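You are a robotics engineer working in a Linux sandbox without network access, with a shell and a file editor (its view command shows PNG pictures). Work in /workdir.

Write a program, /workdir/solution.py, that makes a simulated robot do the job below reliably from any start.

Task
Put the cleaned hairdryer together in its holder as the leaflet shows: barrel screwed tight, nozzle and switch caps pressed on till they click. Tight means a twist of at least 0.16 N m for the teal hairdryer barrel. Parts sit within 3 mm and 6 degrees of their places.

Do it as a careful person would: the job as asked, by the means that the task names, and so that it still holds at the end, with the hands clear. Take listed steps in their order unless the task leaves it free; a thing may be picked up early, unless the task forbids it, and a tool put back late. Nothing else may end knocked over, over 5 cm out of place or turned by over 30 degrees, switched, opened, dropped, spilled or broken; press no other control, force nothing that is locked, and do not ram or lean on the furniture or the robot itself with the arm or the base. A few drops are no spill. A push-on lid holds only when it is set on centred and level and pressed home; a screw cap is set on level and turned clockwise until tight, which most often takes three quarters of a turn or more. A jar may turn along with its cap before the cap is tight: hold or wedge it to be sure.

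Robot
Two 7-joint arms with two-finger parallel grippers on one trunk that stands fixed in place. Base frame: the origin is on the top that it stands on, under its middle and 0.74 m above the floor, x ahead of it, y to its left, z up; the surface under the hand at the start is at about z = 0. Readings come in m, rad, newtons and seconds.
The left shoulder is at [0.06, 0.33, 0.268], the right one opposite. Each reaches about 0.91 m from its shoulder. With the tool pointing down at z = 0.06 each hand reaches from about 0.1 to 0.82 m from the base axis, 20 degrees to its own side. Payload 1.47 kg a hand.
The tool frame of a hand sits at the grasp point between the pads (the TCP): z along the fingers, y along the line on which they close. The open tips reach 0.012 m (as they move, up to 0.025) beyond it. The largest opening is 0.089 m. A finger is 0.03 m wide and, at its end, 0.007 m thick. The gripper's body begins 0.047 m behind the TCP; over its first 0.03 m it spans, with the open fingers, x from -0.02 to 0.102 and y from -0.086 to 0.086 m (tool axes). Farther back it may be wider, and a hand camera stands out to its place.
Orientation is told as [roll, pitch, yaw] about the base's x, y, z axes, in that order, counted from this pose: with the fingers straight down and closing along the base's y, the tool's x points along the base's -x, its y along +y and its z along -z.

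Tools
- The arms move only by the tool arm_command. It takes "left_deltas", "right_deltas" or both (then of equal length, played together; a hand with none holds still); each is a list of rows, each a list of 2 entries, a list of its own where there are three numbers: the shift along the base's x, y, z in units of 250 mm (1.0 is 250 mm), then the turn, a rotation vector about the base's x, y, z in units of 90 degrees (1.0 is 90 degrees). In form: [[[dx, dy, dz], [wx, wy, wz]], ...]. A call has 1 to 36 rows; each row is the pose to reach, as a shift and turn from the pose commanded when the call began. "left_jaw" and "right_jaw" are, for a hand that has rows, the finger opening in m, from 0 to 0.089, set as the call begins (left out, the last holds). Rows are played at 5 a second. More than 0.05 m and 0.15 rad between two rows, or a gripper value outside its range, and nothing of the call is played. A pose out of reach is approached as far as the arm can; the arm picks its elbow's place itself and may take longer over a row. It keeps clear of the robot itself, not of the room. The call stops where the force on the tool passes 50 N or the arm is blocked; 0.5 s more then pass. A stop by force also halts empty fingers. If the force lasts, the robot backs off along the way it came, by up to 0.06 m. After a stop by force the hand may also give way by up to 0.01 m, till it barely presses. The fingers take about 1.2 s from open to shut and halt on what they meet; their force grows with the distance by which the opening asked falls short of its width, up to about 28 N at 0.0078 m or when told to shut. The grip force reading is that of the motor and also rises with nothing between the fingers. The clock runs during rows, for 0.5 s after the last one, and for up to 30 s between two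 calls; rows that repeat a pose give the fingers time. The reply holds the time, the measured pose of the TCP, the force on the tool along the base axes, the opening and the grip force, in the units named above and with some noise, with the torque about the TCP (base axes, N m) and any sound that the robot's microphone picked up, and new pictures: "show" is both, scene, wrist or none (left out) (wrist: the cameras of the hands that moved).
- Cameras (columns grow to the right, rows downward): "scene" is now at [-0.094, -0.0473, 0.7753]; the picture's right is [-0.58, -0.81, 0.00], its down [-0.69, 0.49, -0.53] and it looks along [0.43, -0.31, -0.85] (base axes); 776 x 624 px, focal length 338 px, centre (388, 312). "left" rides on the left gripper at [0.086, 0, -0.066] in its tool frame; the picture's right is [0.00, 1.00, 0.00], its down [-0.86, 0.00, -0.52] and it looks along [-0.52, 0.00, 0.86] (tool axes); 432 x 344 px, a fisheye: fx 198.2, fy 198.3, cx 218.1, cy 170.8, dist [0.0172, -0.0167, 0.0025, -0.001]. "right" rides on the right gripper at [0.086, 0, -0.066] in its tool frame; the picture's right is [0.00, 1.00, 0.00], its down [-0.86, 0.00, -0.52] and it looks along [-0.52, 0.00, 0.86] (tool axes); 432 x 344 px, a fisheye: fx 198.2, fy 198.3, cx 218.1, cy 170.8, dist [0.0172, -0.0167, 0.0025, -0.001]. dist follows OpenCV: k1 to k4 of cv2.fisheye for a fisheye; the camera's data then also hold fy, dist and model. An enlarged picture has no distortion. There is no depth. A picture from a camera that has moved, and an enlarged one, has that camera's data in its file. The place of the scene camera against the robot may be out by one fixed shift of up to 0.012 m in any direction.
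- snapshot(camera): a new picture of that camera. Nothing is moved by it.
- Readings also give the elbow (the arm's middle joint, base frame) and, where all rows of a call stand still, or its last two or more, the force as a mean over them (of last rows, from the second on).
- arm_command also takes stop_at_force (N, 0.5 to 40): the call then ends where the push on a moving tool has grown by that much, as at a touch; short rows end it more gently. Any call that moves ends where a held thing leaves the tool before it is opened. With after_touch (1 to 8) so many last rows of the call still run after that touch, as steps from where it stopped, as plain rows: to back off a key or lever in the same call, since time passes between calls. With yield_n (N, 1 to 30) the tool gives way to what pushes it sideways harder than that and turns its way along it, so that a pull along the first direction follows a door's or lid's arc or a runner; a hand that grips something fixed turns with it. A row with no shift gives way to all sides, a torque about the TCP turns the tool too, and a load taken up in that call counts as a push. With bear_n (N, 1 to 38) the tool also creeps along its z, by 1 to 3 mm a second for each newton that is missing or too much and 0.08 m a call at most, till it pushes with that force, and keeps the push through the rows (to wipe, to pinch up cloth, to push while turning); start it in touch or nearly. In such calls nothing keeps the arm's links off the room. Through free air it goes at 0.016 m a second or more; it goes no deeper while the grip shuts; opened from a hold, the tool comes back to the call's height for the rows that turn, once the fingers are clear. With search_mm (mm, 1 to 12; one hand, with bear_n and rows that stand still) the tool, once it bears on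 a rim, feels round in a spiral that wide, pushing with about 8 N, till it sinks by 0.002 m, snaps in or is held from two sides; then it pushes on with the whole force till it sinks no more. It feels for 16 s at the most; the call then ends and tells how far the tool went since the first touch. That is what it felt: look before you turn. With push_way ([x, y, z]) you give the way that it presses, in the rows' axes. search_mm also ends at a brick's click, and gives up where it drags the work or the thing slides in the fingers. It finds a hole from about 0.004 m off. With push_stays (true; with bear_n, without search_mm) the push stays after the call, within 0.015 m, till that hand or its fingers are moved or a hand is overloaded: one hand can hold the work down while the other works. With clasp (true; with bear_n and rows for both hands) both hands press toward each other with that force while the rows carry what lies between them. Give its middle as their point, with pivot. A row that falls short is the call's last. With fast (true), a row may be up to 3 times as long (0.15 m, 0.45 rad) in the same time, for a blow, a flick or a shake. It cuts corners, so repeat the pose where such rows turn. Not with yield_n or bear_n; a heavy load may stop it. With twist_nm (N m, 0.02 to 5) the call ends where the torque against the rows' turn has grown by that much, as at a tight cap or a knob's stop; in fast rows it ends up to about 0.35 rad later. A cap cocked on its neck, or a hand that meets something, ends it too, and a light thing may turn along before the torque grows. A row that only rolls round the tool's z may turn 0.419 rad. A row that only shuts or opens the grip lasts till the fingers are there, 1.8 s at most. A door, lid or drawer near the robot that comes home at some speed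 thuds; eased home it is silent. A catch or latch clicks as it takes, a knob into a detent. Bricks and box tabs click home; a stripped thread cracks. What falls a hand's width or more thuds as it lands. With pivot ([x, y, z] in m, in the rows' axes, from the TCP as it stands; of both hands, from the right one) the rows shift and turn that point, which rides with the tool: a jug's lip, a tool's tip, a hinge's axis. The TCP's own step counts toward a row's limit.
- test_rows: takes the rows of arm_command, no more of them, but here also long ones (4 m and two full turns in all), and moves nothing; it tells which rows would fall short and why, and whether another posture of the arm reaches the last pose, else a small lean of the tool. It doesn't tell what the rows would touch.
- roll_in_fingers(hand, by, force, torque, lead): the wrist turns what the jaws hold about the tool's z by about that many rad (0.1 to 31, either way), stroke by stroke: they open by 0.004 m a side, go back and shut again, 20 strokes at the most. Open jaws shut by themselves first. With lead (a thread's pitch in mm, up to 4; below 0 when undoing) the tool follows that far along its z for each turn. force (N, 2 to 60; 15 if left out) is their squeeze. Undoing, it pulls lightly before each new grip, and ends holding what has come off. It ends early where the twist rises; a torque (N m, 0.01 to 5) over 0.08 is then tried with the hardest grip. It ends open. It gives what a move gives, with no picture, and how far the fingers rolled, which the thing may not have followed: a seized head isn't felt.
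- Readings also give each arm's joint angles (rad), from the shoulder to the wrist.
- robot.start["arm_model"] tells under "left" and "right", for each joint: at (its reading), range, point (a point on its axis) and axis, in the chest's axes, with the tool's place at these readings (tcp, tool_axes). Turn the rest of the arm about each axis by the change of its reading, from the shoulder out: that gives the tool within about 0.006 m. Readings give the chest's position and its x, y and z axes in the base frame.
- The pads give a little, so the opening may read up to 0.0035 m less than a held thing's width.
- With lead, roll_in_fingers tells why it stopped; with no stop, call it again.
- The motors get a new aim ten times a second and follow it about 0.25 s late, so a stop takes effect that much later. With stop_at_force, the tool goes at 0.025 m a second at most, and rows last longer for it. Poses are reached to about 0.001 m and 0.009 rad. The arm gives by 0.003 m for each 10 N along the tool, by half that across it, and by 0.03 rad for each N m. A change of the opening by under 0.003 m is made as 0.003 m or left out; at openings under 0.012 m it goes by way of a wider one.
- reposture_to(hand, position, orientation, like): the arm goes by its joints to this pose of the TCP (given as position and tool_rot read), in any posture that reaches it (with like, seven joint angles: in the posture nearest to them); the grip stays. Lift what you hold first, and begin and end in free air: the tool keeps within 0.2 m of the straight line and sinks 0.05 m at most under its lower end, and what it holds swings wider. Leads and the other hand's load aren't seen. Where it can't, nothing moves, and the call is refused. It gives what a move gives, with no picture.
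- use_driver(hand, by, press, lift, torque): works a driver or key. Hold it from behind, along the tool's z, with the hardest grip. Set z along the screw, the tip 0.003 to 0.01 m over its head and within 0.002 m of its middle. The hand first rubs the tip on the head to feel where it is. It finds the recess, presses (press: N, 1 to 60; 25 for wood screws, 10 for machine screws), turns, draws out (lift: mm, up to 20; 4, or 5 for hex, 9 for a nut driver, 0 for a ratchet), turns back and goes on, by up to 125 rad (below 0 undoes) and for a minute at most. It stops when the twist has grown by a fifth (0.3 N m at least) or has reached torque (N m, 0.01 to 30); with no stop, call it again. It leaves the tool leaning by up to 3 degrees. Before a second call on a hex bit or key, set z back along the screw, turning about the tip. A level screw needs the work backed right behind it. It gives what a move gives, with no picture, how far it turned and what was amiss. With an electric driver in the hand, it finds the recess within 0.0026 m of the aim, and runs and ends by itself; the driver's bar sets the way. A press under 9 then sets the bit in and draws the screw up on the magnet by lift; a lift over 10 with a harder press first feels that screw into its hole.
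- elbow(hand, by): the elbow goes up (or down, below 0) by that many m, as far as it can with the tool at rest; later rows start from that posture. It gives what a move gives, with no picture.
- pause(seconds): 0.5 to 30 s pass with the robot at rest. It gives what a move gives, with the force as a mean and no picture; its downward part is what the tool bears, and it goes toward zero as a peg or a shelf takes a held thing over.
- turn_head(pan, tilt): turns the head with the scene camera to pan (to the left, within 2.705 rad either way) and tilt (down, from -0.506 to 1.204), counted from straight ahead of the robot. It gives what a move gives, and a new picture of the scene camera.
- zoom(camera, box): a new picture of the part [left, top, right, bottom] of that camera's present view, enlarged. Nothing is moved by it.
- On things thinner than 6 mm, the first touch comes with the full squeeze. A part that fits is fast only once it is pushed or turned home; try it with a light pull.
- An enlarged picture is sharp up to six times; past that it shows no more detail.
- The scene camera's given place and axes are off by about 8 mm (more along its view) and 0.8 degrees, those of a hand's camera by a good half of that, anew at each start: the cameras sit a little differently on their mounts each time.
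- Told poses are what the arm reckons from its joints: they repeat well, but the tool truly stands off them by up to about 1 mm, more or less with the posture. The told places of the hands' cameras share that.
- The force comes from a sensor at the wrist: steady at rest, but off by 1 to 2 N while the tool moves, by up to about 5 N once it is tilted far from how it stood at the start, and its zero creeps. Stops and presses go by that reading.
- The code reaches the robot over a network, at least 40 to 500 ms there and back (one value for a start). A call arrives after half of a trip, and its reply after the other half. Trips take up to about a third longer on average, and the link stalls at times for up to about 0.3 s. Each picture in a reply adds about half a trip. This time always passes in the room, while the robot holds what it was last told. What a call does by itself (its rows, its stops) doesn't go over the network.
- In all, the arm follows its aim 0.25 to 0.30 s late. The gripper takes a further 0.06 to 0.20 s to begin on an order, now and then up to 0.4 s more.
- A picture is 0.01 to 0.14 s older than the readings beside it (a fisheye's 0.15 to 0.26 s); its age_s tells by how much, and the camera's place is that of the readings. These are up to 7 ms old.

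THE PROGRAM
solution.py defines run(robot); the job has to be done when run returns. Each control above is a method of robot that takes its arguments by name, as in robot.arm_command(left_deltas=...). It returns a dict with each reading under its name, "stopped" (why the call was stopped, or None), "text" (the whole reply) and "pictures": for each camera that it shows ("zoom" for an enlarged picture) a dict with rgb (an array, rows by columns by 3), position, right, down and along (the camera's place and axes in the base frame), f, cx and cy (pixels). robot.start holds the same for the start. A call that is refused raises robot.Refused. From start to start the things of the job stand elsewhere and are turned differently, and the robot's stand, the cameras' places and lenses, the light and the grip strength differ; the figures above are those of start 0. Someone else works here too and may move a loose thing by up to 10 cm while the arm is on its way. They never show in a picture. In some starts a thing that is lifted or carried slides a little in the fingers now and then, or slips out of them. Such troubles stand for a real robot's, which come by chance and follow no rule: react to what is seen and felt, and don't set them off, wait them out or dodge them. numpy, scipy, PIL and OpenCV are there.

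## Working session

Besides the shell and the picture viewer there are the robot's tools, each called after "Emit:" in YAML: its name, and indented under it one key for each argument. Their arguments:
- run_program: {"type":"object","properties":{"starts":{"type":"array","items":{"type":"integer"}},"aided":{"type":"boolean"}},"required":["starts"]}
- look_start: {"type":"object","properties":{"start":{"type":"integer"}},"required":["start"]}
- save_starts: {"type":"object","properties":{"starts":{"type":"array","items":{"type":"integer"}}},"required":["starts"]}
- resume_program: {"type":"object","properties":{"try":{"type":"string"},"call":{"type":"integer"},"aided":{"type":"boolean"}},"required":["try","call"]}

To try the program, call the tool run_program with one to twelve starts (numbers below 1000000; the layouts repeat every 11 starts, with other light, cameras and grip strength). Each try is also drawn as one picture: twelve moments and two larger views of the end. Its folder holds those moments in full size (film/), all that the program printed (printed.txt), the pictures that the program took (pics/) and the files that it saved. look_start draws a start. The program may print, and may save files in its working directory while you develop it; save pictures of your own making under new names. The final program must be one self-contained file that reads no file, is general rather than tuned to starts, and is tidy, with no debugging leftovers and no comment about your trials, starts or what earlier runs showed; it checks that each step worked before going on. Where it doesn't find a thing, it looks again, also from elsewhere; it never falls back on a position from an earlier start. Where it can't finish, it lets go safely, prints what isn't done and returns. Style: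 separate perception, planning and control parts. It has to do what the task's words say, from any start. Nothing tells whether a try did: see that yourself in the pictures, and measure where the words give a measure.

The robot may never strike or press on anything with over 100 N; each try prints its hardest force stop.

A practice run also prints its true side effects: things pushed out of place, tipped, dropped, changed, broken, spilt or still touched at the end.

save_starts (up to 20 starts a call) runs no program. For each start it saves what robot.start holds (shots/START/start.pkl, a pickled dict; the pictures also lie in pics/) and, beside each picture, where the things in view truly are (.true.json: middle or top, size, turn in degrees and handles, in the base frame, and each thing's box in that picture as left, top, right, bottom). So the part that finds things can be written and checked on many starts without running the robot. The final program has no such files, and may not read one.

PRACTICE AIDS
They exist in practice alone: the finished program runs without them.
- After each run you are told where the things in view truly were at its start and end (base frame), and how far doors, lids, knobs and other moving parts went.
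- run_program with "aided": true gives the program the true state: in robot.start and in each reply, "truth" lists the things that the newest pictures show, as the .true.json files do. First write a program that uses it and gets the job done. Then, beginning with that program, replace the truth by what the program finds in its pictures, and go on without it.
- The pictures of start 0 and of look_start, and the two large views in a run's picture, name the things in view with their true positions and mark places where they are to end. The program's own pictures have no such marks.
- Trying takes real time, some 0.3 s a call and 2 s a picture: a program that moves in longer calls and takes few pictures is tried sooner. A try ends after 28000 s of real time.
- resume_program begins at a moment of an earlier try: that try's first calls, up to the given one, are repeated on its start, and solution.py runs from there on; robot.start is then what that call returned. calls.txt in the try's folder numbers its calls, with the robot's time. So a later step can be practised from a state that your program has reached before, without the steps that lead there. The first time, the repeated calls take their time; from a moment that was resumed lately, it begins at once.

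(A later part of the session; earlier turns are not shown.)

```bash
cd /workdir && cat src/a_base.py src/b_shapes.py
```

```text
"""Puts the hairdryer together in its holder, in the order that its leaflet shows.

The parts are found, and their poses measured, by laying edge models of them over the pictures of the right
hand's camera. The right arm does all the work; the left one is swung out of the way.
Lengths are in mm and angles in rad. A pose is a 4 x 4 matrix, in the base frame unless its name says otherwise.
"""
from dataclasses import dataclass, field, replace
from functools import cached_property, lru_cache, partial
from itertools import islice, product

import cv2
import numpy as np
from scipy.ndimage import maximum_filter, uniform_filter
from scipy.spatial.transform import Rotation

# ======================================================================================================================
# Geometry
# ======================================================================================================================

DEG = np.pi / 180
UP = np.array([0.0, 0.0, 1.0])


def shift(x, y, z):
    pose = np.eye(4)
    pose[:3, 3] = x, y, z
    return pose


def turn(x, y, z):
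    """The pose that turns by the rotation vector (x, y, z)."""
    pose = np.eye(4)
    pose[:3, :3] = cv2.Rodrigues(np.array([x, y, z], float))[0]
    return pose


def inverse(pose):
    return np.linalg.inv(pose)


def apply(pose, points):
    return np.asarray(points) @ pose[:3, :3].T + pose[:3, 3]


def place_of(pose):
    return pose[:3, 3]


def moved(pose, by):
    return shift(*by) @ pose


def at_height(pose, z):
    return moved(pose, UP * (z - pose[2, 3]))


def turn_between(start, end):
    """The rotation vector, about the base's axes, that takes one orientation to the other."""
    return Rotation.from_matrix(end[:3, :3] @ start[:3, :3].T).as_rotvec()


def wrapped(angle):
    return (angle + np.pi) % (2 * np.pi) - np.pi


def bearing(vector):
    return float(np.arctan2(vector[1], vector[0]))


def toward(angle):
    return np.array([np.cos(angle), np.sin(angle), 0.0])


def tilt_of(pose):
    return float(np.arccos(np.clip(pose[2, 2], -1, 1)))


def apart(a, b):
    """The distance between two places, seen from above."""
    return float(np.hypot(a[0] - b[0], a[1] - b[1]))


def tool_pose(place, heading, lean=0.0):
    """Fingers down, the camera's side facing `heading` and lowered by `lean`; the fingers close level."""
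    return shift(*place) @ turn(0, 0, heading) @ turn(0, lean, 0) @ turn(np.pi, 0, 0)


def heading_of(tool):
    return bearing(tool[:3, 1]) + np.pi / 2


def lean_of(tool):
    return float(np.arctan2(-tool[2, 0], -tool[2, 2]))


def straight(start, end, step=45.0, swing=0.14):
    """Poses on the straight way from `start` (left out) to `end`."""
    way, rotation = place_of(end) - place_of(start), turn_between(start, end)
    count = max(1, int(np.ceil(max(np.linalg.norm(way) / step, np.linalg.norm(rotation) / swing))))
    poses = []
    for share in np.arange(1, count + 1) / count:
        pose = turn(*rotation * share) @ start
        pose[:3, 3] = place_of(start) + way * share
        poses.append(pose)
    return poses


def through(corners, step=45.0, swing=0.14):
    return [pose for a, b in zip(corners, corners[1:]) for pose in straight(a, b, step, swing)]


# ======================================================================================================================
# Models of the things
# ======================================================================================================================

SAMPLING = 3.5  # between the samples on a model's edges


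def unit(vectors):
    return vectors / np.maximum(np.linalg.norm(vectors, axis=-1, keepdims=True), 1e-9)


def edge_samples(starts, ends, left, right, sharp):
    """Rows of (point, direction, normal of either face, is it sharp) along straight edges."""
    starts, ends, left, right = (np.reshape(a, (-1, 3)) for a in np.broadcast_arrays(starts, ends, left, right))
    count = max(1, round(np.linalg.norm(ends - starts, axis=1).mean() / SAMPLING))
    rest = np.c_[unit(ends - starts), left, right, np.full(len(starts), float(sharp))]
    return np.vstack([np.c_[starts + (ends - starts) * (i + 0.5) / count, rest] for i in range(count)])


def drawn(corners, normal=UP):
    """Edge samples of a line that is drawn on a flat face."""
    return np.vstack([edge_samples(np.array(a, float), np.array(b, float), normal, normal, True)
                      for a, b in zip(corners, corners[1:])])


def rectangle(x, y, z, length, width):
    return drawn([(x + a * length / 2, y + b * width / 2, z) for a, b in ((1, 1), (-1, 1), (-1, -1), (1, -1), (1, 1))])


def circle(radius, z, count=12, x=0.0, y=0.0):
    return np.array([toward(a) * radius + (x, y, z) for a in np.linspace(0, 2 * np.pi, count, endpoint=False)])


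class Turned:
    """A solid round about z. Its profile of (radius, z, is it a sharp edge) runs up the outside and then inward.

    `squash` lists (z, ratio) where the section is narrower in y; a `power` above 2 squares the section off.
    """

    def __init__(self, profile, at=None, squash=((0, 1),), power=2):
        self.profile, self.squash, self.power = np.array(profile, float), np.array(squash, float).T, power
        self.at = np.eye(4) if at is None else at
        self.outside = self.profile[:np.argmax(self.profile[:, 1]) + 1]

    def contains(self, points, slack):
        x, y, z = np.moveaxis(apply(inverse(self.at), points), -1, 0)
        radii, heights = self.outside[:, 0], self.outside[:, 1]
        reach = (np.abs(x) ** self.power + np.abs(y / np.interp(z, *self.squash)) ** self.power) ** (1 / self.power)
        bore, floor, _ = self.profile[-1]
        hollow = (reach < bore - slack) & (z > floor + slack) & (floor < heights[-1])
        within = (reach < np.interp(z, heights, radii) + slack) & (z > heights[0] - slack) & (z < heights[-1] + slack)
        return within & ~hollow

    def edges(self):
        count = 4 * max(6, round(self.profile[:, 0].max() * np.pi / 2 / SAMPLING))
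        angle = np.linspace(0, 2 * np.pi, count, endpoint=False)

        def rings(angles):
            x, y = np.cos(angles), np.sin(angles)
            scale = (np.abs(x) ** self.power + np.abs(y) ** self.power) ** (-1 / self.power)
            rows = [(0, self.profile[0, 1], 0), *self.profile, (0, self.profile[-1, 1], 0)]
            return apply(self.at, [np.c_[r * scale * x, r * scale * y * np.interp(z, *self.squash), z + 0 * x]
                                   for r, z, _ in rows])

        ring = rings(angle)
        around = rings(angle + 1e-3) - rings(angle - 1e-3)
        normal = unit(np.cross(around[1:] + around[:-1], ring[1:] - ring[:-1]))
        before, after = unit(normal + np.roll(normal, 1, 1)), unit(normal + np.roll(normal, -1, 1))
        rims = [np.c_[ring[i], unit(around[i]), normal[i - 1], normal[i], np.full(count, sharp)]
                for i, sharp in enumerate(self.profile[:, 2], 1)]
        walls = [edge_samples(ring[i], ring[i + 1], before[i], after[i], False) for i in range(1, len(ring) - 2)]
        return np.vstack(rims + walls)


class Prism:
    """A convex outline of (x, z) corners, listed counter-clockwise and drawn out from -y to y."""

    def __init__(self, corners, y, at=None):
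        self.corners, self.y, self.at = np.insert(np.array(corners, float), 1, 0, axis=1), y, np.eye(4) if at is None else at
        self.normals = unit(np.cross((0, 1, 0), np.roll(self.corners, -1, 0) - self.corners))

    def contains(self, points, slack):
        local = apply(inverse(self.at), points)
        beyond = local @ self.normals.T - (self.corners * self.normals).sum(1)
        return np.all(beyond < slack, axis=-1) & (np.abs(local[..., 1]) < self.y + slack)

    def edges(self):
        corners, normals, side = apply(self.at, self.corners), self.normals @ self.at[:3, :3].T, self.at[:3, 1]
        rows = []
        for i, corner in enumerate(corners):
            rows.append(edge_samples(corner - side * self.y, corner + side * self.y, normals[i - 1], normals[i], True))
            rows += [edge_samples(corners[i - 1] + out * self.y, corner + out * self.y, normals[i - 1], out, True)
                     for out in (side, -side)]
        return np.vstack(rows)


def block(x0, x1, y, z0, z1, at=None):
    return Prism([(x0, z0), (x1, z0), (x1, z1), (x0, z1)], y, at)


@dataclass(eq=False)
class Shape:
    """What a thing is made of and looks like, in its own frame: z up from the middle of its foot."""
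    name: str
    solids: list
    lines: list = field(default_factory=list)  # edges that are not those of its solids
    colours: dict = field(default_factory=dict)  # colour: points on the surface that have it
    extras: list = field(default_factory=list)  # solids whose edges are too faint to measure by
    period: float = 0.0  # the turn about z after which it looks the same; 0 for a round thing
    rests: tuple = ((0, 0),)  # how it may lie on a flat top: its tilt, and its turn about its own z, in degrees

    @cached_property
    def edges(self):
        return np.vstack([solid.edges() for solid in self.solids] + self.lines)

    @cached_property
    def face_offsets(self):
        return (self.edges[:, 6:12].reshape(-1, 2, 3) * self.edges[:, None, :3]).sum(2)

    @cached_property
    def points(self):
        """Points all over its surface."""
        points = np.vstack([solid.edges()[:, :3] for solid in self.solids + self.extras])
        return points[np.unique(np.round(points / 3), axis=0, return_index=True)[1]]

    @cached_property
    def middle(self):
        return (self.points.min(0) + self.points.max(0)) / 2

    @cached_property
    def radius(self):
        return float(np.linalg.norm(self.points - self.middle, axis=1).max())

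    @cached_property
    def height(self):
        return float(max(solid.edges()[:, 2].max() for solid in self.solids))

    def contains(self, points, slack=0.0):
        inside = np.zeros(len(points), bool)
        near = np.linalg.norm(points - self.middle, axis=1) < self.radius + abs(slack) + SAMPLING
        if near.any():
            inside[near] = np.any([solid.contains(points[near], slack) for solid in self.solids + self.extras], axis=0)
        return inside


@dataclass(eq=False)
class Body:
    """A shape at a pose."""
    shape: Shape
    pose: np.ndarray

    @property
    def place(self):
        return place_of(self.pose)

    @property
    def middle(self):
        return apply(self.pose, self.shape.middle)

    @property
    def points(self):
        return apply(self.pose, self.shape.points)

    def contains(self, points, slack=0.0):
        return self.shape.contains(apply(inverse(self.pose), points), slack)


def wall(radius, low, high, count=12):
    return np.vstack([circle(radius, z, count) for z in np.linspace(low, high, 3)])


def patch(x, y, z, length, width):
    return np.array([(x + a * length / 2, y + b * width / 2, z) for a in (-1, 0, 1) for b in (-1, 1)])


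def post(inner, outer, width, at):
    """A post of the holder, with its lead-in."""
    return Prism([(inner, PLATE_Z), (outer, PLATE_Z), (outer, 35.3), (inner + 3.1, 35.3), (inner, 30.2)], width / 2, at)


STEM_X = {"red": 62.3, "blue": 98.3}  # the switches on the housing's handle
PATCH_Z = 30.0
PLATE_Z = 12.0
ALONG_X = turn(0, np.pi / 2, 0)

HOLDER = Shape(
    "holder",
    [block(-59.6, 159.6, 49.8, 0, 11)] + [post(34.1, 46, 13.6, turn(0, 0, a * DEG)) for a in (60, -60, 135, -135)]
    + [post(17, 28, 15.2, shift(128.2, 0, 0) @ turn(0, 0, a * DEG)) for a in (90, -90)],
    lines=[drawn([*ring, ring[0]]) for x in (-48.4, 148.4) for y in (-38.5, 38.5) for ring in [circle(3.8, 13, 8, x, y)]],
    colours={"grey": np.vstack([patch(x, 0, PLATE_Z, 50, w) for x in (-20, 50, 120) for w in (20, 70)])},
    period=2 * np.pi)

HOUSING = Shape(
    "housing",
    [Turned([(33, 0, 0), (33, 43.5, 1), (29.1, 43.5, 0), (29.1, 53.5, 1), (27.1, 53.5, 1), (27.1, 3.5, 0)]),
     Turned([(14, 28, 0), (14, 139, 0), (10.3, 142, 0)], shift(0, 0, 14) @ ALONG_X, squash=((0, 1.12),), power=5.5)],
    lines=[rectangle(x, 0, PATCH_Z, 26.2, 18.4) for x in STEM_X.values()],
    extras=[Turned([(9, 142, 0), (8, 156, 0)], shift(0, 0, 14) @ ALONG_X)]
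    + [Turned([(3, PATCH_Z, 0), (3, 38, 0)], shift(x, 0, 0)) for x in STEM_X.values()],
    colours={"teal": np.vstack([wall(33, 10, 38, 8), patch(126, 0, 28, 16, 18)]),
             **{colour: patch(x, 0, PATCH_Z, 20, 13) for colour, x in STEM_X.items()}},
    period=2 * np.pi)

FILTER = Shape(
    "filter",
    [Turned([(25.5, 0, 0), (25.5, 4.4, 1), (22.55, 4.4, 1), (6.5, 4.4, 1), (6.5, 19.4, 0), (5.5, 20.9, 0)])],
    colours={"pale": np.vstack([circle(24, 4.4), circle(2, 21, 4)]), "grey": circle(16, 4.4)},
    rests=((0, 0), (140.5, 0)))

MOTOR = Shape(
    "motor", [Turned([(25.5, 0, 0), (25.5, 28.4, 1), (22.45, 28.4, 1), (13.7, 28.4, 0), (13.7, 41.7, 1), (13.7, 45.6, 1),
                      (13.7, 60.4, 0), (11.55, 64.7, 1)])],
    colours={"black": np.vstack([wall(25.4, 6, 22), circle(24, 28)]), "steel": circle(6, 65)},
    rests=((0, 0), (90, 0), (110, 0)))

COIL = Shape(
    "coil",
    [Turned([(18.2, 0, 0), (18.2, 16.5, 1), (15, 16.5, 0)]), Turned([(17.7, 23, 0), (17.7, 56, 0)])]
    + [Prism([(-18.2, 17), (18.2, 17), (18.2, 62), (15.5, 68), (-15.5, 68), (-18.2, 62)], 0.6, turn(0, 0, a * DEG))
       for a in (0, 60, 120)],
    colours={"copper": wall(17.7, 28, 52)}, period=60 * DEG, rests=((0, 0), (90, 0), (90, 30)))

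SLEEVE = Shape(
    "sleeve", [Turned([(21.1, 0, 0), (21.1, 91, 1), (19.4, 91, 1), (19.4, 85, 0)])],
    colours={"beige": wall(21.1, 20, 75)}, rests=((0, 0), (90, 0)))

BARREL = Shape(
    "barrel",
    [Turned([(32, 0, 1), (32.2, 2, 0), (32.4, 6.5, 1), (32.7, 12, 0), (31.7, 19, 0), (29.9, 26, 0), (27.9, 32, 0),
             (26.3, 40, 0), (26.1, 50, 0), (25.4, 70, 0), (25.1, 89.5, 1), (22.2, 89.5, 0), (22.2, 104.7, 1),
             (19.5, 104.7, 1), (19.5, 98, 0)])],
    colours={"teal": np.vstack([circle(r, z) for r, z in ((31.7, 19), (26.3, 40), (25.4, 70), (22.2, 98))])},
    rests=((0, 0), (95.6, 0)))

GRILLE = Shape(
    "grille", [Turned([(17.5, 0, 0), (18.3, 6.2, 0), (22.1, 6.2, 0), (22.1, 15.4, 1), (15.95, 15.4, 1), (15.95, 12, 0)])],
    colours={"steel": np.vstack([circle(19, 15.5), circle(1, 15.5, 3)])}, rests=((0, 0), (90, 0), (180, 0)))

NOZZLE = Shape(
    "nozzle", [Turned([(26, 0, 0), (26, 25.7, 0), (29, 62, 1), (27, 62.01, 1), (27, 60, 0)],
                      squash=((25.7, 1), (62, 0.224), (62.01, 0.17)))],
    colours={"black": np.vstack([wall(26, 5, 24), circle(1, 45) * (27.6, 15.5, 1)])}, period=np.pi,
    rests=((0, 0), (118.2, 90), (90, 90)))

CAPS = {colour: Shape(colour + " cap", [Turned([(8, 0, 0), (8, 12.2, 0), (6.7, 13.8, 0)])],
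                      colours={colour: np.vstack([circle(4, 14, 6), circle(8, 7, 8)])},
                      rests=((0, 0), (90, 0), (180, 0))) for colour in STEM_X}

PARTS = [HOUSING, FILTER, MOTOR, COIL, SLEEVE, BARREL, GRILLE, NOZZLE, *CAPS.values()]

FULLY_OPEN = 89.0


def fingertips(opening):
    """How far the fingertips reach beyond the tool's origin: they swing on links as the gripper shuts."""
    return 12 + 55 * (np.sqrt(1 - (0.644 - (FULLY_OPEN - opening) / 110) ** 2) - 0.765)


@lru_cache(maxsize=256)
def gripper(opening):
    """The gripper, its camera and the wrist in the tool's frame, for an opening in whole mm."""
    tip, half = fingertips(opening), opening / 2
    widest = min(half + 45, 86)
    knuckle = [(half, -70), (widest, -70), (widest, -45), (half + 17, tip - 42), (half, tip - 42)]
    fingers = [solid for at in (turn(0, 0, np.pi / 2), turn(0, 0, -np.pi / 2)) for solid in (
        block(half, half + 7, 15, tip - 42, tip, at), block(half, half + 13, 8, tip - 42, tip - 9, at),
        Prism(knuckle, 14, at))]
    return Shape("gripper", fingers + [
        block(-23, 23, 52, -80, -47), block(-38, 38, 52, -165, -78), block(-58, -33, 25, -128, -85),
        block(70, 103, 22, -105, -72), Turned([(50, -290, 0), (50, -200, 0), (40, -195, 0), (40, -160, 0)])])
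```

```bash
cd /workdir && cat src/c_vision.py
```

```text
# ======================================================================================================================
# Perception
# ======================================================================================================================

DIRECTIONS = 8  # edge directions that are told apart in a search


class Mount:
    """How the hand's camera truly sits against its told pose."""

    def __init__(self):
        self.error = np.eye(4)


class View:
    """A picture of the hand's camera, with the gripper as it stood in it."""

    def __init__(self, picture, mount, hand):
        self.rgb, self.mount, self.hand, self.levels = picture["rgb"], mount, hand, {0: self}
        self.focus = np.array([picture["f"], picture.get("fy", picture["f"])])
        self.centre = np.array([picture["cx"], picture["cy"]])
        self.fisheye = picture["dist"] if picture.get("model") == "fisheye" else None
        self.told = shift(*np.array(picture["position"]) * 1000)
        self.told[:3, :3] = Rotation.from_matrix(np.c_[picture["right"], picture["down"], picture["along"]]).as_matrix()

    @property
    def pose(self):
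        return self.told @ self.mount.error

    @property
    def eye(self):
        return place_of(self.pose)

    def bend(self, angle):
        return 1 + sum(k * angle ** (2 * i) for i, k in enumerate(self.fisheye, 1))

    def pixels(self, local):
        """Where points in the camera's frame show."""
        if self.fisheye is None:
            return self.centre + self.focus * local[..., :2] / np.maximum(local[..., 2:], 1e-3)
        off = np.linalg.norm(local[..., :2], axis=-1, keepdims=True) + 1e-9
        angle = np.arctan2(off, local[..., 2:])
        return self.centre + self.focus * angle * self.bend(angle) * local[..., :2] / off

    def project(self, points):
        return self.pixels(apply(inverse(self.pose), points))

    def rays(self, pixels):
        """The directions, in the base frame, in which these pixels look."""
        flat = (np.asarray(pixels, float) - self.centre) / self.focus
        if self.fisheye is not None:
            angle = bent = np.linalg.norm(flat, axis=1, keepdims=True) + 1e-9
            for _ in range(4):
                angle = bent / self.bend(angle)
            flat = flat * np.tan(angle) / bent
        return unit(np.c_[flat, np.ones(len(flat))] @ self.pose[:3, :3].T)

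    def frames(self, pixels, border=4):
        return np.all((pixels > border) & (pixels < np.array(self.rgb.shape[1::-1]) - 1 - border), axis=-1)

    @cached_property
    def ground(self):
        """The place on the table in the middle of the picture."""
        ray = self.rays([np.array(self.rgb.shape[1::-1]) / 2])[0]
        return self.eye - ray * self.eye[2] / min(ray[2], -0.3)

    def shows(self, body):
        """Whether some of the body may lie within the picture."""
        return bool(self.frames(self.project(body.middle), -body.shape.radius / self.grain(body.middle)))

    def grain(self, place):
        """The size of a pixel at this place."""
        return max(apply(inverse(self.pose), place)[2], 1.0) / self.focus[0]

    def coarser(self, factor):
        """The same view with pixels about that many times as large."""
        level = int(np.clip(round(2 * np.log2(factor)), 0, 5))
        if level not in self.levels:
            scale = 2 ** (-level / 2)
            small = self.levels[level] = object.__new__(View)
            small.mount, small.hand, small.fisheye, small.told = self.mount, self.hand, self.fisheye, self.told
            small.rgb = cv2.resize(self.rgb, None, fx=scale, fy=scale, interpolation=cv2.INTER_AREA)
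            small.focus, small.centre = self.focus * scale, (self.centre + 0.5) * scale - 0.5
        return self.levels[level]

    @cached_property
    def tones(self):
        """The picture on a scale on which a contrast counts alike in light and shade."""
        return cv2.GaussianBlur(np.log(self.rgb.astype(np.float32) + 50), (0, 0), 0.8)

    @cached_property
    def clear(self):
        """The pixels that the gripper does not cover."""
        mask = np.ones(self.rgb.shape[:2], np.uint8)
        for solid in self.hand.shape.solids:
            local = apply(inverse(self.pose) @ self.hand.pose, solid.edges()[:, :3])
            local = local[local[:, 2] > 20]
            if len(local) > 2:
                cv2.fillConvexPoly(mask, cv2.convexHull(np.round(self.pixels(local)).astype(np.int32)), 0)
        return cv2.erode(mask, np.ones((7, 7), np.uint8), borderValue=0).astype(bool)

    @cached_property
    def edge_maps(self):
        """For each direction, how much more like an edge than their surroundings the pixels look."""
        tones = cv2.GaussianBlur(self.tones, (0, 0), 0.7)
        dx, dy = cv2.Sobel(tones, -1, 1, 0) / 8, cv2.Sobel(tones, -1, 0, 1) / 8
        slopes = np.array([np.linalg.norm(dx * np.sin(a) - dy * np.cos(a), axis=2)
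                           for a in np.arange(DIRECTIONS, dtype=np.float32) * np.float32(np.pi / DIRECTIONS)])
        maps = np.clip((slopes - 1.5 * np.roll(slopes, DIRECTIONS // 2, 0) - 0.006) / 0.025, 0, 1)
        maps = np.array([cv2.dilate(m, np.ones((3, 3), np.uint8)) for m in maps])
        return maps - cv2.blur(maps.mean(0), (21, 21))

    @cached_property
    def colour_maps(self):
        """For each colour of the models, how well the pixels match it. The table sets the white balance."""
        red, green, blue = np.moveaxis(np.log(cv2.GaussianBlur(self.rgb.astype(np.float32), (0, 0), 1.2) + 8), 2, 0)
        warm, cool, light = red - green, blue - green, np.maximum(np.maximum(red, green), blue)
        table = (warm > 0) & (warm < 0.25) & (cool > -0.35) & (cool < -0.08) & (light > 4.2)
        usual = [np.median(c[table]) for c in (warm, cool, light)] if table.mean() > 0.05 else (0.1, -0.18, 5.0)
        warm, cool, light = warm - usual[0], cool - usual[1], light - usual[2]

        def above(value, low, high):
            return np.clip((value - low) / (high - low), 0, 1)

        plain = above(np.hypot(warm + 0.08, cool - 0.17), 0.35, 0.2)
        return {"teal": above(warm, -0.2, -0.45) * above(cool, 0.55, 0.35),
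                "red": above(warm, 0.35, 0.7) * above(cool, -0.2, 0),
                "blue": above(cool, 0.4, 0.65),
                "copper": above(warm, 0.06, 0.2) * above(cool, -0.02, -0.14),
                "black": above(light, -0.4, -0.8) * plain,
                "grey": above(cool, 0.04, 0.12) * above(light, -1.3, -0.9) * plain,
                "steel": above(cool, -0.05, 0.07) * above(light, -1.2, -0.8) * plain,
                "pale": above(cool, 0, 0.08) * above(light, -0.35, -0.05) * plain,
                "beige": above(cool, 0.1, 0.02) * above(np.hypot(warm, cool + 0.08), 0.4, 0.25)}


def in_sight(points, eye, bodies):
    """Which of the points no body hides from the eye."""
    seen = np.ones(len(points), bool)
    for body in bodies:
        rays = unit(eye - points)
        to_middle = body.middle - points
        along = (to_middle * rays).sum(1)
        half = np.sqrt(np.maximum(body.shape.radius ** 2 - (to_middle ** 2).sum(1) + along ** 2, 0))
        first, last = np.maximum(along - half, 1.5), np.minimum(along + half, np.linalg.norm(eye - points, axis=1) - 20)
        ask = seen & (last > first)
        if ask.any():
            steps = np.linspace(first[ask], last[ask], int((last - first)[ask].max() / 3) + 2).T
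            probes = points[ask, None] + rays[ask, None] * steps[..., None]
            seen[ask] = ~body.contains(probes.reshape(-1, 3), -0.4).reshape(steps.shape).any(1)
    return seen


def outline(body, eye, blockers, most=None):
    """The points and directions of the edges that a body shows to the eye past the blockers."""
    rows = body.shape.edges
    local = apply(inverse(body.pose), eye)
    left, right = (rows[:, 6:12].reshape(-1, 2, 3) @ local > body.shape.face_offsets).T
    rows = rows[(left != right) | (left & (rows[:, 12] > 0))]
    if most:
        rows = rows[::len(rows) // most + 1]
    points, ways = apply(body.pose, rows[:, :3]), rows[:, 3:6] @ body.pose[:3, :3].T
    seen = in_sight(points, eye, blockers)
    return points[seen], ways[seen]


def likeness(body, view, offsets, blockers=(), least=0.7):
    """How well the view shows the body moved by each offset (0 to about 1); nan where under `least` of it is seen."""
    back = inverse(view.pose)
    shifts = (np.asarray(offsets) @ back[:3, :3].T).astype(np.float32)[:, None]
    height, width = view.clear.shape

    def look_up(points, maps, layers=0):
        pixels = view.pixels(apply(back, points).astype(np.float32) + shifts)
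        column, row = (np.clip(pixels[..., i] + 0.5, 0, size - 1).astype(int) for i, size in enumerate((width, height)))
        usable = view.clear[row, column]
        return (maps[layers, row, column] * usable).sum(1), usable.sum(1)

    matches = []
    for colour, spots in body.shape.colours.items():
        spots = apply(body.pose, spots)
        total, used = look_up(spots[in_sight(spots, view.eye, blockers)], view.colour_maps[colour][None])
        matches.append((total + 0.05) / (used + 0.1))
    colour = np.mean(matches, axis=0)
    if colour.max() < 0.2 and not blockers:
        return np.zeros(len(shifts))
    points, ways = outline(body, view.eye, blockers, most=130)
    if len(points) < 10:
        return np.full(len(shifts), np.nan)
    across = view.project(points + ways) - view.project(points)
    layers = np.round(np.arctan2(across[:, 1], across[:, 0]) * DIRECTIONS / np.pi).astype(int) % DIRECTIONS
    found, count = look_up(points, view.edge_maps, layers)
    score = found / np.maximum(count, 1) * (0.2 + 0.8 * colour) / 0.7
    return np.where(count > least * len(points), score, np.nan)


def nearest_edges(view, pixels, normals, reach):
    """How far along its normal, within `reach` pixels, an edge lies from each pixel, and how clear it is."""
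    steps = np.arange(-reach - 1, reach + 1.01, 0.5)
    profile = 0
    for aside in (-2, 0, 2):
        at = (pixels + aside * normals[:, ::-1] * (-1, 1))[:, None] + steps[:, None] * normals[:, None]
        profile = profile + cv2.remap(view.tones, at.astype(np.float32), None, cv2.INTER_CUBIC,
                                      borderMode=cv2.BORDER_REPLICATE) / 3
    slope = np.linalg.norm(profile[:, 2:] - profile[:, :-2], axis=2)
    peak = (slope[:, 1:-1] >= slope[:, :-2]) & (slope[:, 1:-1] > slope[:, 2:])
    merit = peak * np.clip(slope[:, 1:-1] - 0.01, 0, 0.08) * np.exp(-(steps[2:-2] / reach) ** 2)
    rows, best = np.arange(len(pixels)), merit.argmax(1) + 1
    before, top, after = slope[rows, best - 1], slope[rows, best], slope[rows, best + 1]
    offset = steps[best + 1] + 0.25 * (before - after) / np.minimum(before - 2 * top + after, -1e-9)
    return np.where(merit.any(1), offset, 0), np.clip((top - 0.01) / 0.04, 0, 1) * merit.any(1)


class Fit:
    """A body that is to be laid over pictures, and how far it may shift along and turn about the axes of `about`."""

    def __init__(self, body, slack, about=None):
        self.body, self.slack, self.first = body, np.array(slack, float), body.pose
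        self.about = shift(*body.place) if about is None else about

    def set(self, step):
        self.body.pose = self.about @ nudge(step) @ inverse(self.about) @ self.first


def nudge(step):
    """The pose of a small shift and turn, given as six numbers."""
    return shift(*step[:3]) @ turn(*step[3:])


def edge_misses(fit, view, others, span):
    """How far the body's edges miss the picture's, and how that changes as the body or the camera moves."""
    points, ways = outline(fit.body, view.eye, [fit.body, *others])
    pixels = view.project(points)
    keep = view.frames(pixels)
    points, ways, pixels = points[keep], ways[keep], pixels[keep]
    if len(points) < 5:
        return None
    normals = unit((view.project(points + 0.1 * ways) - pixels)[:, ::-1] * (-1, 1))
    window = max(2.0, span / view.grain(fit.body.middle))
    miss, weight = nearest_edges(view, pixels, normals, window)
    seen = apply(inverse(view.pose), points)
    pull = np.stack([((view.pixels(seen + 0.1 * axis) - pixels) * normals).sum(1) * 10 for axis in np.eye(3)], axis=1)
    own = pull @ view.pose[:3, :3].T @ fit.about[:3, :3]
    return (miss, weight, np.full(len(miss), window / 3),
            np.c_[own, np.cross(apply(inverse(fit.about), points), own)], -np.c_[pull, np.cross(seen, pull)])


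def align(fits, views, others=(), reach=3.0, calibrate=0.0):
    """Moves the bodies till their edges lie on those in the views; tells for each what share of them then does.

    `reach` is how far off an edge may be at first. With `calibrate`, the camera's mount is fitted as well: 1 leaves it
    as free as it is at the start.
    """
    mount, first_error = views[0].mount, views[0].mount.error
    slack = np.concatenate([fit.slack for fit in fits] + [np.repeat([6, 0.015], 3) * calibrate])
    state, shares = np.zeros(len(slack)), np.zeros(len(fits))
    for span in np.geomspace(reach, 0.5, 7):
        blocks = []
        for index, fit in enumerate(fits):
            around = [*others, *(other.body for other in fits if other is not fit)]
            for view in views:
                found = view.shows(fit.body) and edge_misses(fit, view, [view.hand, *around], span)
                if found:
                    slope = np.zeros((len(found[0]), len(slack)))
                    slope[:, 6 * index:6 * index + 6], slope[:, -6:] = found[3:]
                    blocks.append((*found[:3], slope * slack, np.full(len(slope), index)))
        if not blocks:
            return np.zeros(len(fits))
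        miss, weight, tolerance, slope, owner = (np.concatenate(column) for column in zip(*blocks))
        step = np.zeros(len(slack))
        for _ in range(6):
            trust = weight / (tolerance ** 2 + (miss - slope @ step) ** 2) / 10
            step = np.linalg.solve(slope.T * trust @ slope + np.eye(len(slack)), slope.T @ (trust * miss) - state)
        state += step
        for fit, values in zip(fits, (state * slack).reshape(-1, 6)):
            fit.set(values)
        mount.error = first_error @ nudge((state * slack)[-6:])
        agreeing = weight * (np.abs(miss - slope @ step) < 2 * tolerance)
        shares = np.bincount(owner, agreeing, len(fits)) / np.maximum(np.bincount(owner, minlength=len(fits)), 1)
    return shares


def resting(shape, rest, heading):
    """The pose of a shape that lies on the table with its middle over the origin, tilted toward `heading`."""
    tilt, spin = np.multiply(rest, DEG)
    pose = turn(0, 0, heading) @ turn(0, tilt, 0) @ turn(0, 0, spin) @ shift(*-shape.middle)
    return moved(pose, UP * -(apply(pose, shape.points)[:, 2].min() if tilt else pose[2, 3]))


def likely_poses(shape, rests, views, centre, spread, grain):
    """Yields the poses of the shape on the table within `spread` of `centre` that the views suggest, the best first.

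    The views are taken with pixels of the size `grain`, and the poses tried three of those apart.
    """
    step, tile = 3 * grain, 20
    axis = np.arange(-spread, spread + step, step)
    grid = np.stack(np.meshgrid(centre[0] + axis, centre[1] + axis, 0.0, indexing="ij"), axis=-1)[:, :, 0]
    rests = [resting(shape, rest, heading) for rest in rests for period in [2 * np.pi if rest[0] % 180 else shape.period]
             for heading in np.arange(0, period + 1e-9, 1.5 * step / shape.radius)]
    total, seen = np.zeros((2, len(rests), len(axis), len(axis)), np.float32)
    for view in views:
        view = view.coarser(grain / view.grain(view.ground))
        tinted = np.max([view.colour_maps[colour] for colour in shape.colours], axis=0) > 0.5
        busy = view.edge_maps.max(0) > 0.5
        size = int(min(shape.radius, 25) / grain) * 2 + 1
        likely = cv2.dilate(tinted.astype(np.uint8), np.ones((size // 2, size // 2), np.uint8))
        likely &= cv2.dilate(busy.astype(np.uint8), np.ones((size + 12, size + 12), np.uint8))
        pixels = view.project(grid + UP * shape.middle[2])
        framed = view.frames(pixels)
        column, row = np.moveaxis((pixels * framed[..., None]).astype(int), -1, 0)
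        framed &= view.clear[row, column]
        worth = framed & (likely[row, column] > 0)
        scores = np.tile(np.where(framed, 0, np.nan).astype(np.float32), (len(rests), 1, 1))
        for i, j in np.unique(np.argwhere(worth) // tile, axis=0) * tile:
            cells = np.nonzero(worth[i:i + tile, j:j + tile])
            places = grid[i:i + tile, j:j + tile][cells]
            anchor = places.mean(0)
            for score, rest in zip(scores, rests):
                score[i:i + tile, j:j + tile][cells] = likeness(Body(shape, moved(rest, anchor)), view, places - anchor)
        seen += np.isfinite(scores)
        total += np.isfinite(scores) * maximum_filter(np.nan_to_num(scores), (1, 3, 3))
    merit = uniform_filter(total / (seen + 0.5), (1, 3, 3))
    best, which = merit.max(0), merit.argmax(0)
    while best.max() > 0.15:
        cell = np.unravel_index(best.argmax(), best.shape)
        yield Body(shape, moved(rests[which[cell]], grid[cell]))
        best[np.linalg.norm(grid - grid[cell], axis=-1) < max(12, 0.5 * shape.radius)] = 0


def sightings(shape, rests, views, centre, spread, others=(), most=4):
    """The likeliest poses of the shape that are clear of the other bodies: found coarsely, then each more finely."""
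    grain = float(np.clip(shape.radius / 32, 0.9, 3))
    rough = (body for body in likely_poses(shape, rests, views, centre, spread, grain)
             if not any(other.contains(body.points, -3 * grain).any() for other in others))
    return [next(likely_poses(shape, rests, views, body.middle, 7 * grain, max(0.6 * grain, 0.9)), body)
            for body in islice(rough, most)]


def on_table(body, slack=8.0):
    """The fit of a body that may slide and turn on the table."""
    turns = body.shape.period or np.sin(tilt_of(body.pose)) > 0.1
    return Fit(body, (slack, slack, 0, 0, 0, 0.15 if turns else 0), shift(*body.middle))


def certainty(body, views, others=()):
    """How well the views agree that the body is there (0 to about 1); nan if none shows its place."""
    scores = [likeness(body, view.coarser(0.9 / view.grain(body.middle)), np.zeros((1, 3)), [body, *others])[0]
              for view in views if view.shows(body)]
    scores = [score for score in scores if np.isfinite(score)]
    return float(np.mean(scores)) if scores else np.nan


def stereo_points(views):
    """Points on the surfaces around, found by matching the marks in each view with those in the next two."""
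    finder, marks, points = cv2.SIFT_create(contrastThreshold=0.015), [], []
    for view in views:
        keys, looks = finder.detectAndCompute(cv2.cvtColor(view.rgb, cv2.COLOR_RGB2GRAY), view.clear.astype(np.uint8))
        if len(keys) > 10:
            marks.append((view, view.rays([key.pt for key in keys]), np.sqrt(looks / looks.sum(1, keepdims=True))))
    for index, (view, rays, looks) in enumerate(marks):
        for other, other_rays, other_looks in marks[index + 1:index + 3]:
            base = other.eye - view.eye
            unlike = np.sqrt(np.maximum(2 - 2 * looks @ other_looks.T, 0))
            unlike[np.abs(unit(np.cross(base, rays)) @ other_rays.T) > 0.012] = 2
            match, ranked = unlike.argmin(1), np.sort(unlike, axis=1)
            good = (ranked[:, 0] < 0.45) & (ranked[:, 0] < 0.8 * ranked[:, 1])
            good &= unlike.argmin(0)[match] == np.arange(len(match))
            a, b = rays[good], other_rays[match[good]]
            cosine = (a * b).sum(1)
            depth = (a @ base - cosine * (b @ base)) / np.maximum(1 - cosine ** 2, 1e-6)
            points.append((view.eye + a * depth[:, None])[(depth > 100) & (depth < 800) & (cosine < np.cos(0.12))])
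    return np.vstack(points) if points else np.zeros((0, 3))


def boards_among(points, border=25.0, spacing=10.0):
    """Points all over the upright boards (leaflets, furniture) on which these scattered points lie."""
    random, boards = np.random.default_rng(0), [np.zeros((0, 3))]
    while len(points) >= 12:
        corners = points[random.integers(len(points), size=(3, 1500))]
        normals = unit(np.cross(corners[1] - corners[0], corners[2] - corners[0]))
        votes = np.abs(points @ normals.T - (corners[0] * normals).sum(1)) < 4
        votes &= np.linalg.norm(points[:, None] - corners[0], axis=2) < 250
        votes &= np.linalg.norm(normals[:, :2], axis=1) > 0.65
        on = votes[:, votes.sum(0).argmax()]
        if on.sum() < 12:
            break
        for _ in range(3):
            middle = points[on].mean(0)
            normal = np.linalg.svd(points[on] - middle, full_matrices=False)[2][2]
            along = unit(np.cross(UP, normal))
            slope = np.cross(normal, along)
            across, up, off = ((points - middle) @ np.c_[along, slope, normal]).T
            spots = np.sort(np.r_[across[np.abs(off) < 6], -np.inf, 0, np.inf])
            gaps = np.nonzero(np.diff(spots) > 60)[0]
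            left, right = spots[gaps + 1][spots[gaps + 1] <= 0].max(), spots[gaps][spots[gaps] >= 0].min()
            within = (across >= left) & (across <= right)
            on = on | within & (np.abs(off) < 6)
        grid = np.meshgrid(np.arange(left - border, right + border, spacing),
                           np.arange(-middle[2] / max(slope[2], 0.5), up[on].max() + border, spacing))
        boards.append(middle + np.outer(grid[0], along) + np.outer(grid[1], slope))
        points = points[~(on | within & (np.abs(off) < 25))]
    return np.vstack(boards)
```

```bash
cd /workdir && cat src/d_scene.py
```

```text
TABLE = (260, -330), 520  # the middle and half the side of the square in which things are looked for


class Scene:
    """What is known of the things around the robot."""

    def __init__(self):
        self.fixed, self.loose, self.boards = {}, {}, np.zeros((0, 3))  # the first two give a shape's body
        self.overview = []

    def bodies(self, but=None):
        return [body for body in (*self.fixed.values(), *self.loose.values()) if body.shape is not but]

    def top(self, body):
        """The height of a body, or of the hairdryer as far as it is put together if that is higher."""
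        return max(other.points[:, 2].max() for other in (body, *self.fixed.values()))

    def lay_over(self, fit, views):
        """Lays a body over the views; gives the share of its edges that fit, and how sure it is to be there."""
        body, others = fit.body, self.bodies(but=fit.body.shape)
        share = align([fit], views, others, reach=max(4.0, body.shape.radius / 8))[0]
        return share, certainty(body, views, others)

    def merit(self, body, views):
        """How well the views show a body that may be on the table; 0 if they don't."""
        share, sure = self.lay_over(on_table(body), views)
        return share + sure if share > 0.6 and sure > 0.3 else 0.0

    def still_shows(self, body, view):
        """Whether a close view, in which the fingers may hide much, shows a loose body at about its place."""
        share, sure = self.lay_over(on_table(body), [view])
        return share > 0.4 and not sure < 0.2

    def shows_afloat(self, body, views):
        """Whether the views show a body at about its pose, from which it may be shifted and tilted in any way."""
        return self.lay_over(Fit(body, (3, 3, 5, 0.04, 0.04, 0.08 * bool(body.shape.period))), views)[0] > 0.45

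    def find_holder(self):
        """Finds the holder in the overview, and by it roughly the camera's mount."""
        views = self.overview
        for body in sightings(HOLDER, HOLDER.rests, views, *TABLE, most=1):
            align([on_table(body)], views, reach=14)
            share = align([on_table(body)], views, reach=8, calibrate=1)[0]
            reverse = Body(HOLDER, body.pose @ shift(100, 0, 0) @ turn(0, 0, np.pi))
            body = max(body, reverse, key=lambda way_round: certainty(way_round, views))
            if share > 0.5 and certainty(body, views) > 0.4:
                self.fixed[HOLDER] = body
        return HOLDER in self.fixed

    def find_parts(self):
        """Looks in the overview for the parts whose places aren't known."""
        for part in PARTS:
            if part not in self.loose and part not in self.fixed:
                self.find(part, self.overview, *TABLE)

    def find(self, shape, views, centre, spread):
        """Looks for a loose part within `spread` of `centre`."""
        found = sightings(shape, shape.rests, views, centre, spread, self.bodies(but=shape))
        merits = [self.merit(body, views) for body in found]
        if any(merits):
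            self.loose[shape] = found[np.argmax(merits)]
        return any(merits)

    def calibrate(self, bodies, views, reach, freedom=1.0):
        """Fits the camera's mount together with the places of the holder and of these bodies."""
        others = [body for body in self.loose.values() if body not in bodies]
        align([on_table(body, 3) for body in (self.fixed[HOLDER], *bodies)], views, others, reach, freedom)

    def find_boards(self, views):
        points = stereo_points(views)
        points = points[(points[:, 2] > 25) & ~np.any([body.contains(points, 20) for body in self.bodies()], axis=0)]
        self.boards = boards_among(points)

    def gone(self, view):
        """The loose parts whose places the view shows without them."""
        return [body for body in self.loose.values() if view.frames(view.project(body.middle), 20)
                and certainty(body, [view], self.bodies(but=body.shape)) < 0.2]

    def bare(self, place, radius):
        """Whether the table is bare around this place."""
        spots, tints = place + np.vstack([circle(radius, 0), circle(radius / 2, 0, 6)]), []
        for view in self.overview:
            pixels = view.project(spots)
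            column, row = pixels[view.frames(pixels)].astype(int).T
            tints += list(view.colour_maps["beige"][row, column][view.clear[row, column]])
        return len(tints) > 10 and np.mean(tints) > 0.8


def fit_in_hand(body, view, others, lean=0.0, aside=4.0):
    """Lays a held body over the view; gives the share of its edges that fit, and its pose.

    It may tip between the pads, slide along the fingers (or at the angle `lean` to them), and `aside` across that.
    """
    body, pads = Body(body.shape, body.pose), view.hand.pose @ shift(0, 0, 12) @ turn(0, lean, 0)
    return align([Fit(body, (aside, 0.3, 4, 0.003, 0.08, 0), pads)], [view], others, reach=2.5)[0], body.pose


def find_in_hand(body, view, others):
    """The same for a body that may have slid far. One view hardly tells depth, so the plainest slide is preferred."""
    tool, shape, found = view.hand.pose, body.shape, []
    small = view.coarser(0.7 / view.grain(place_of(tool)))
    for lean, aside in {(0, 0), (round(lean_of(tool), 1), 0), (0, 4)}:
        pads = tool @ shift(0, 0, 12) @ turn(0, lean, 0)
        slides = np.array(list(product(np.arange(-2 * aside, 2 * aside + 1) * 1.5, [0], np.arange(-6, 22, 1.5))))
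        slides, guesses = slides @ pads[:3, :3].T, []
        for pitch in np.arange(-4, 5) * min(0.1, 3 / shape.radius):
            tipped = Body(shape, pads @ turn(0, pitch, 0) @ inverse(pads) @ body.pose)
            scores = np.nan_to_num(likeness(tipped, small, slides, [tipped, view.hand], least=0.2))
            guesses.append((scores.max(), Body(shape, moved(tipped.pose, slides[scores.argmax()]))))
        for guess in [body] + [guess for _, guess in sorted(guesses, key=lambda pair: -pair[0])[:2]]:
            share, pose = fit_in_hand(guess, view, others, lean, aside + 0.3)
            found.append((share + 0.05 * (guess is body) + 0.08 * (aside == 0), share, pose))
    return max(found, key=lambda entry: entry[0])[1:]
```

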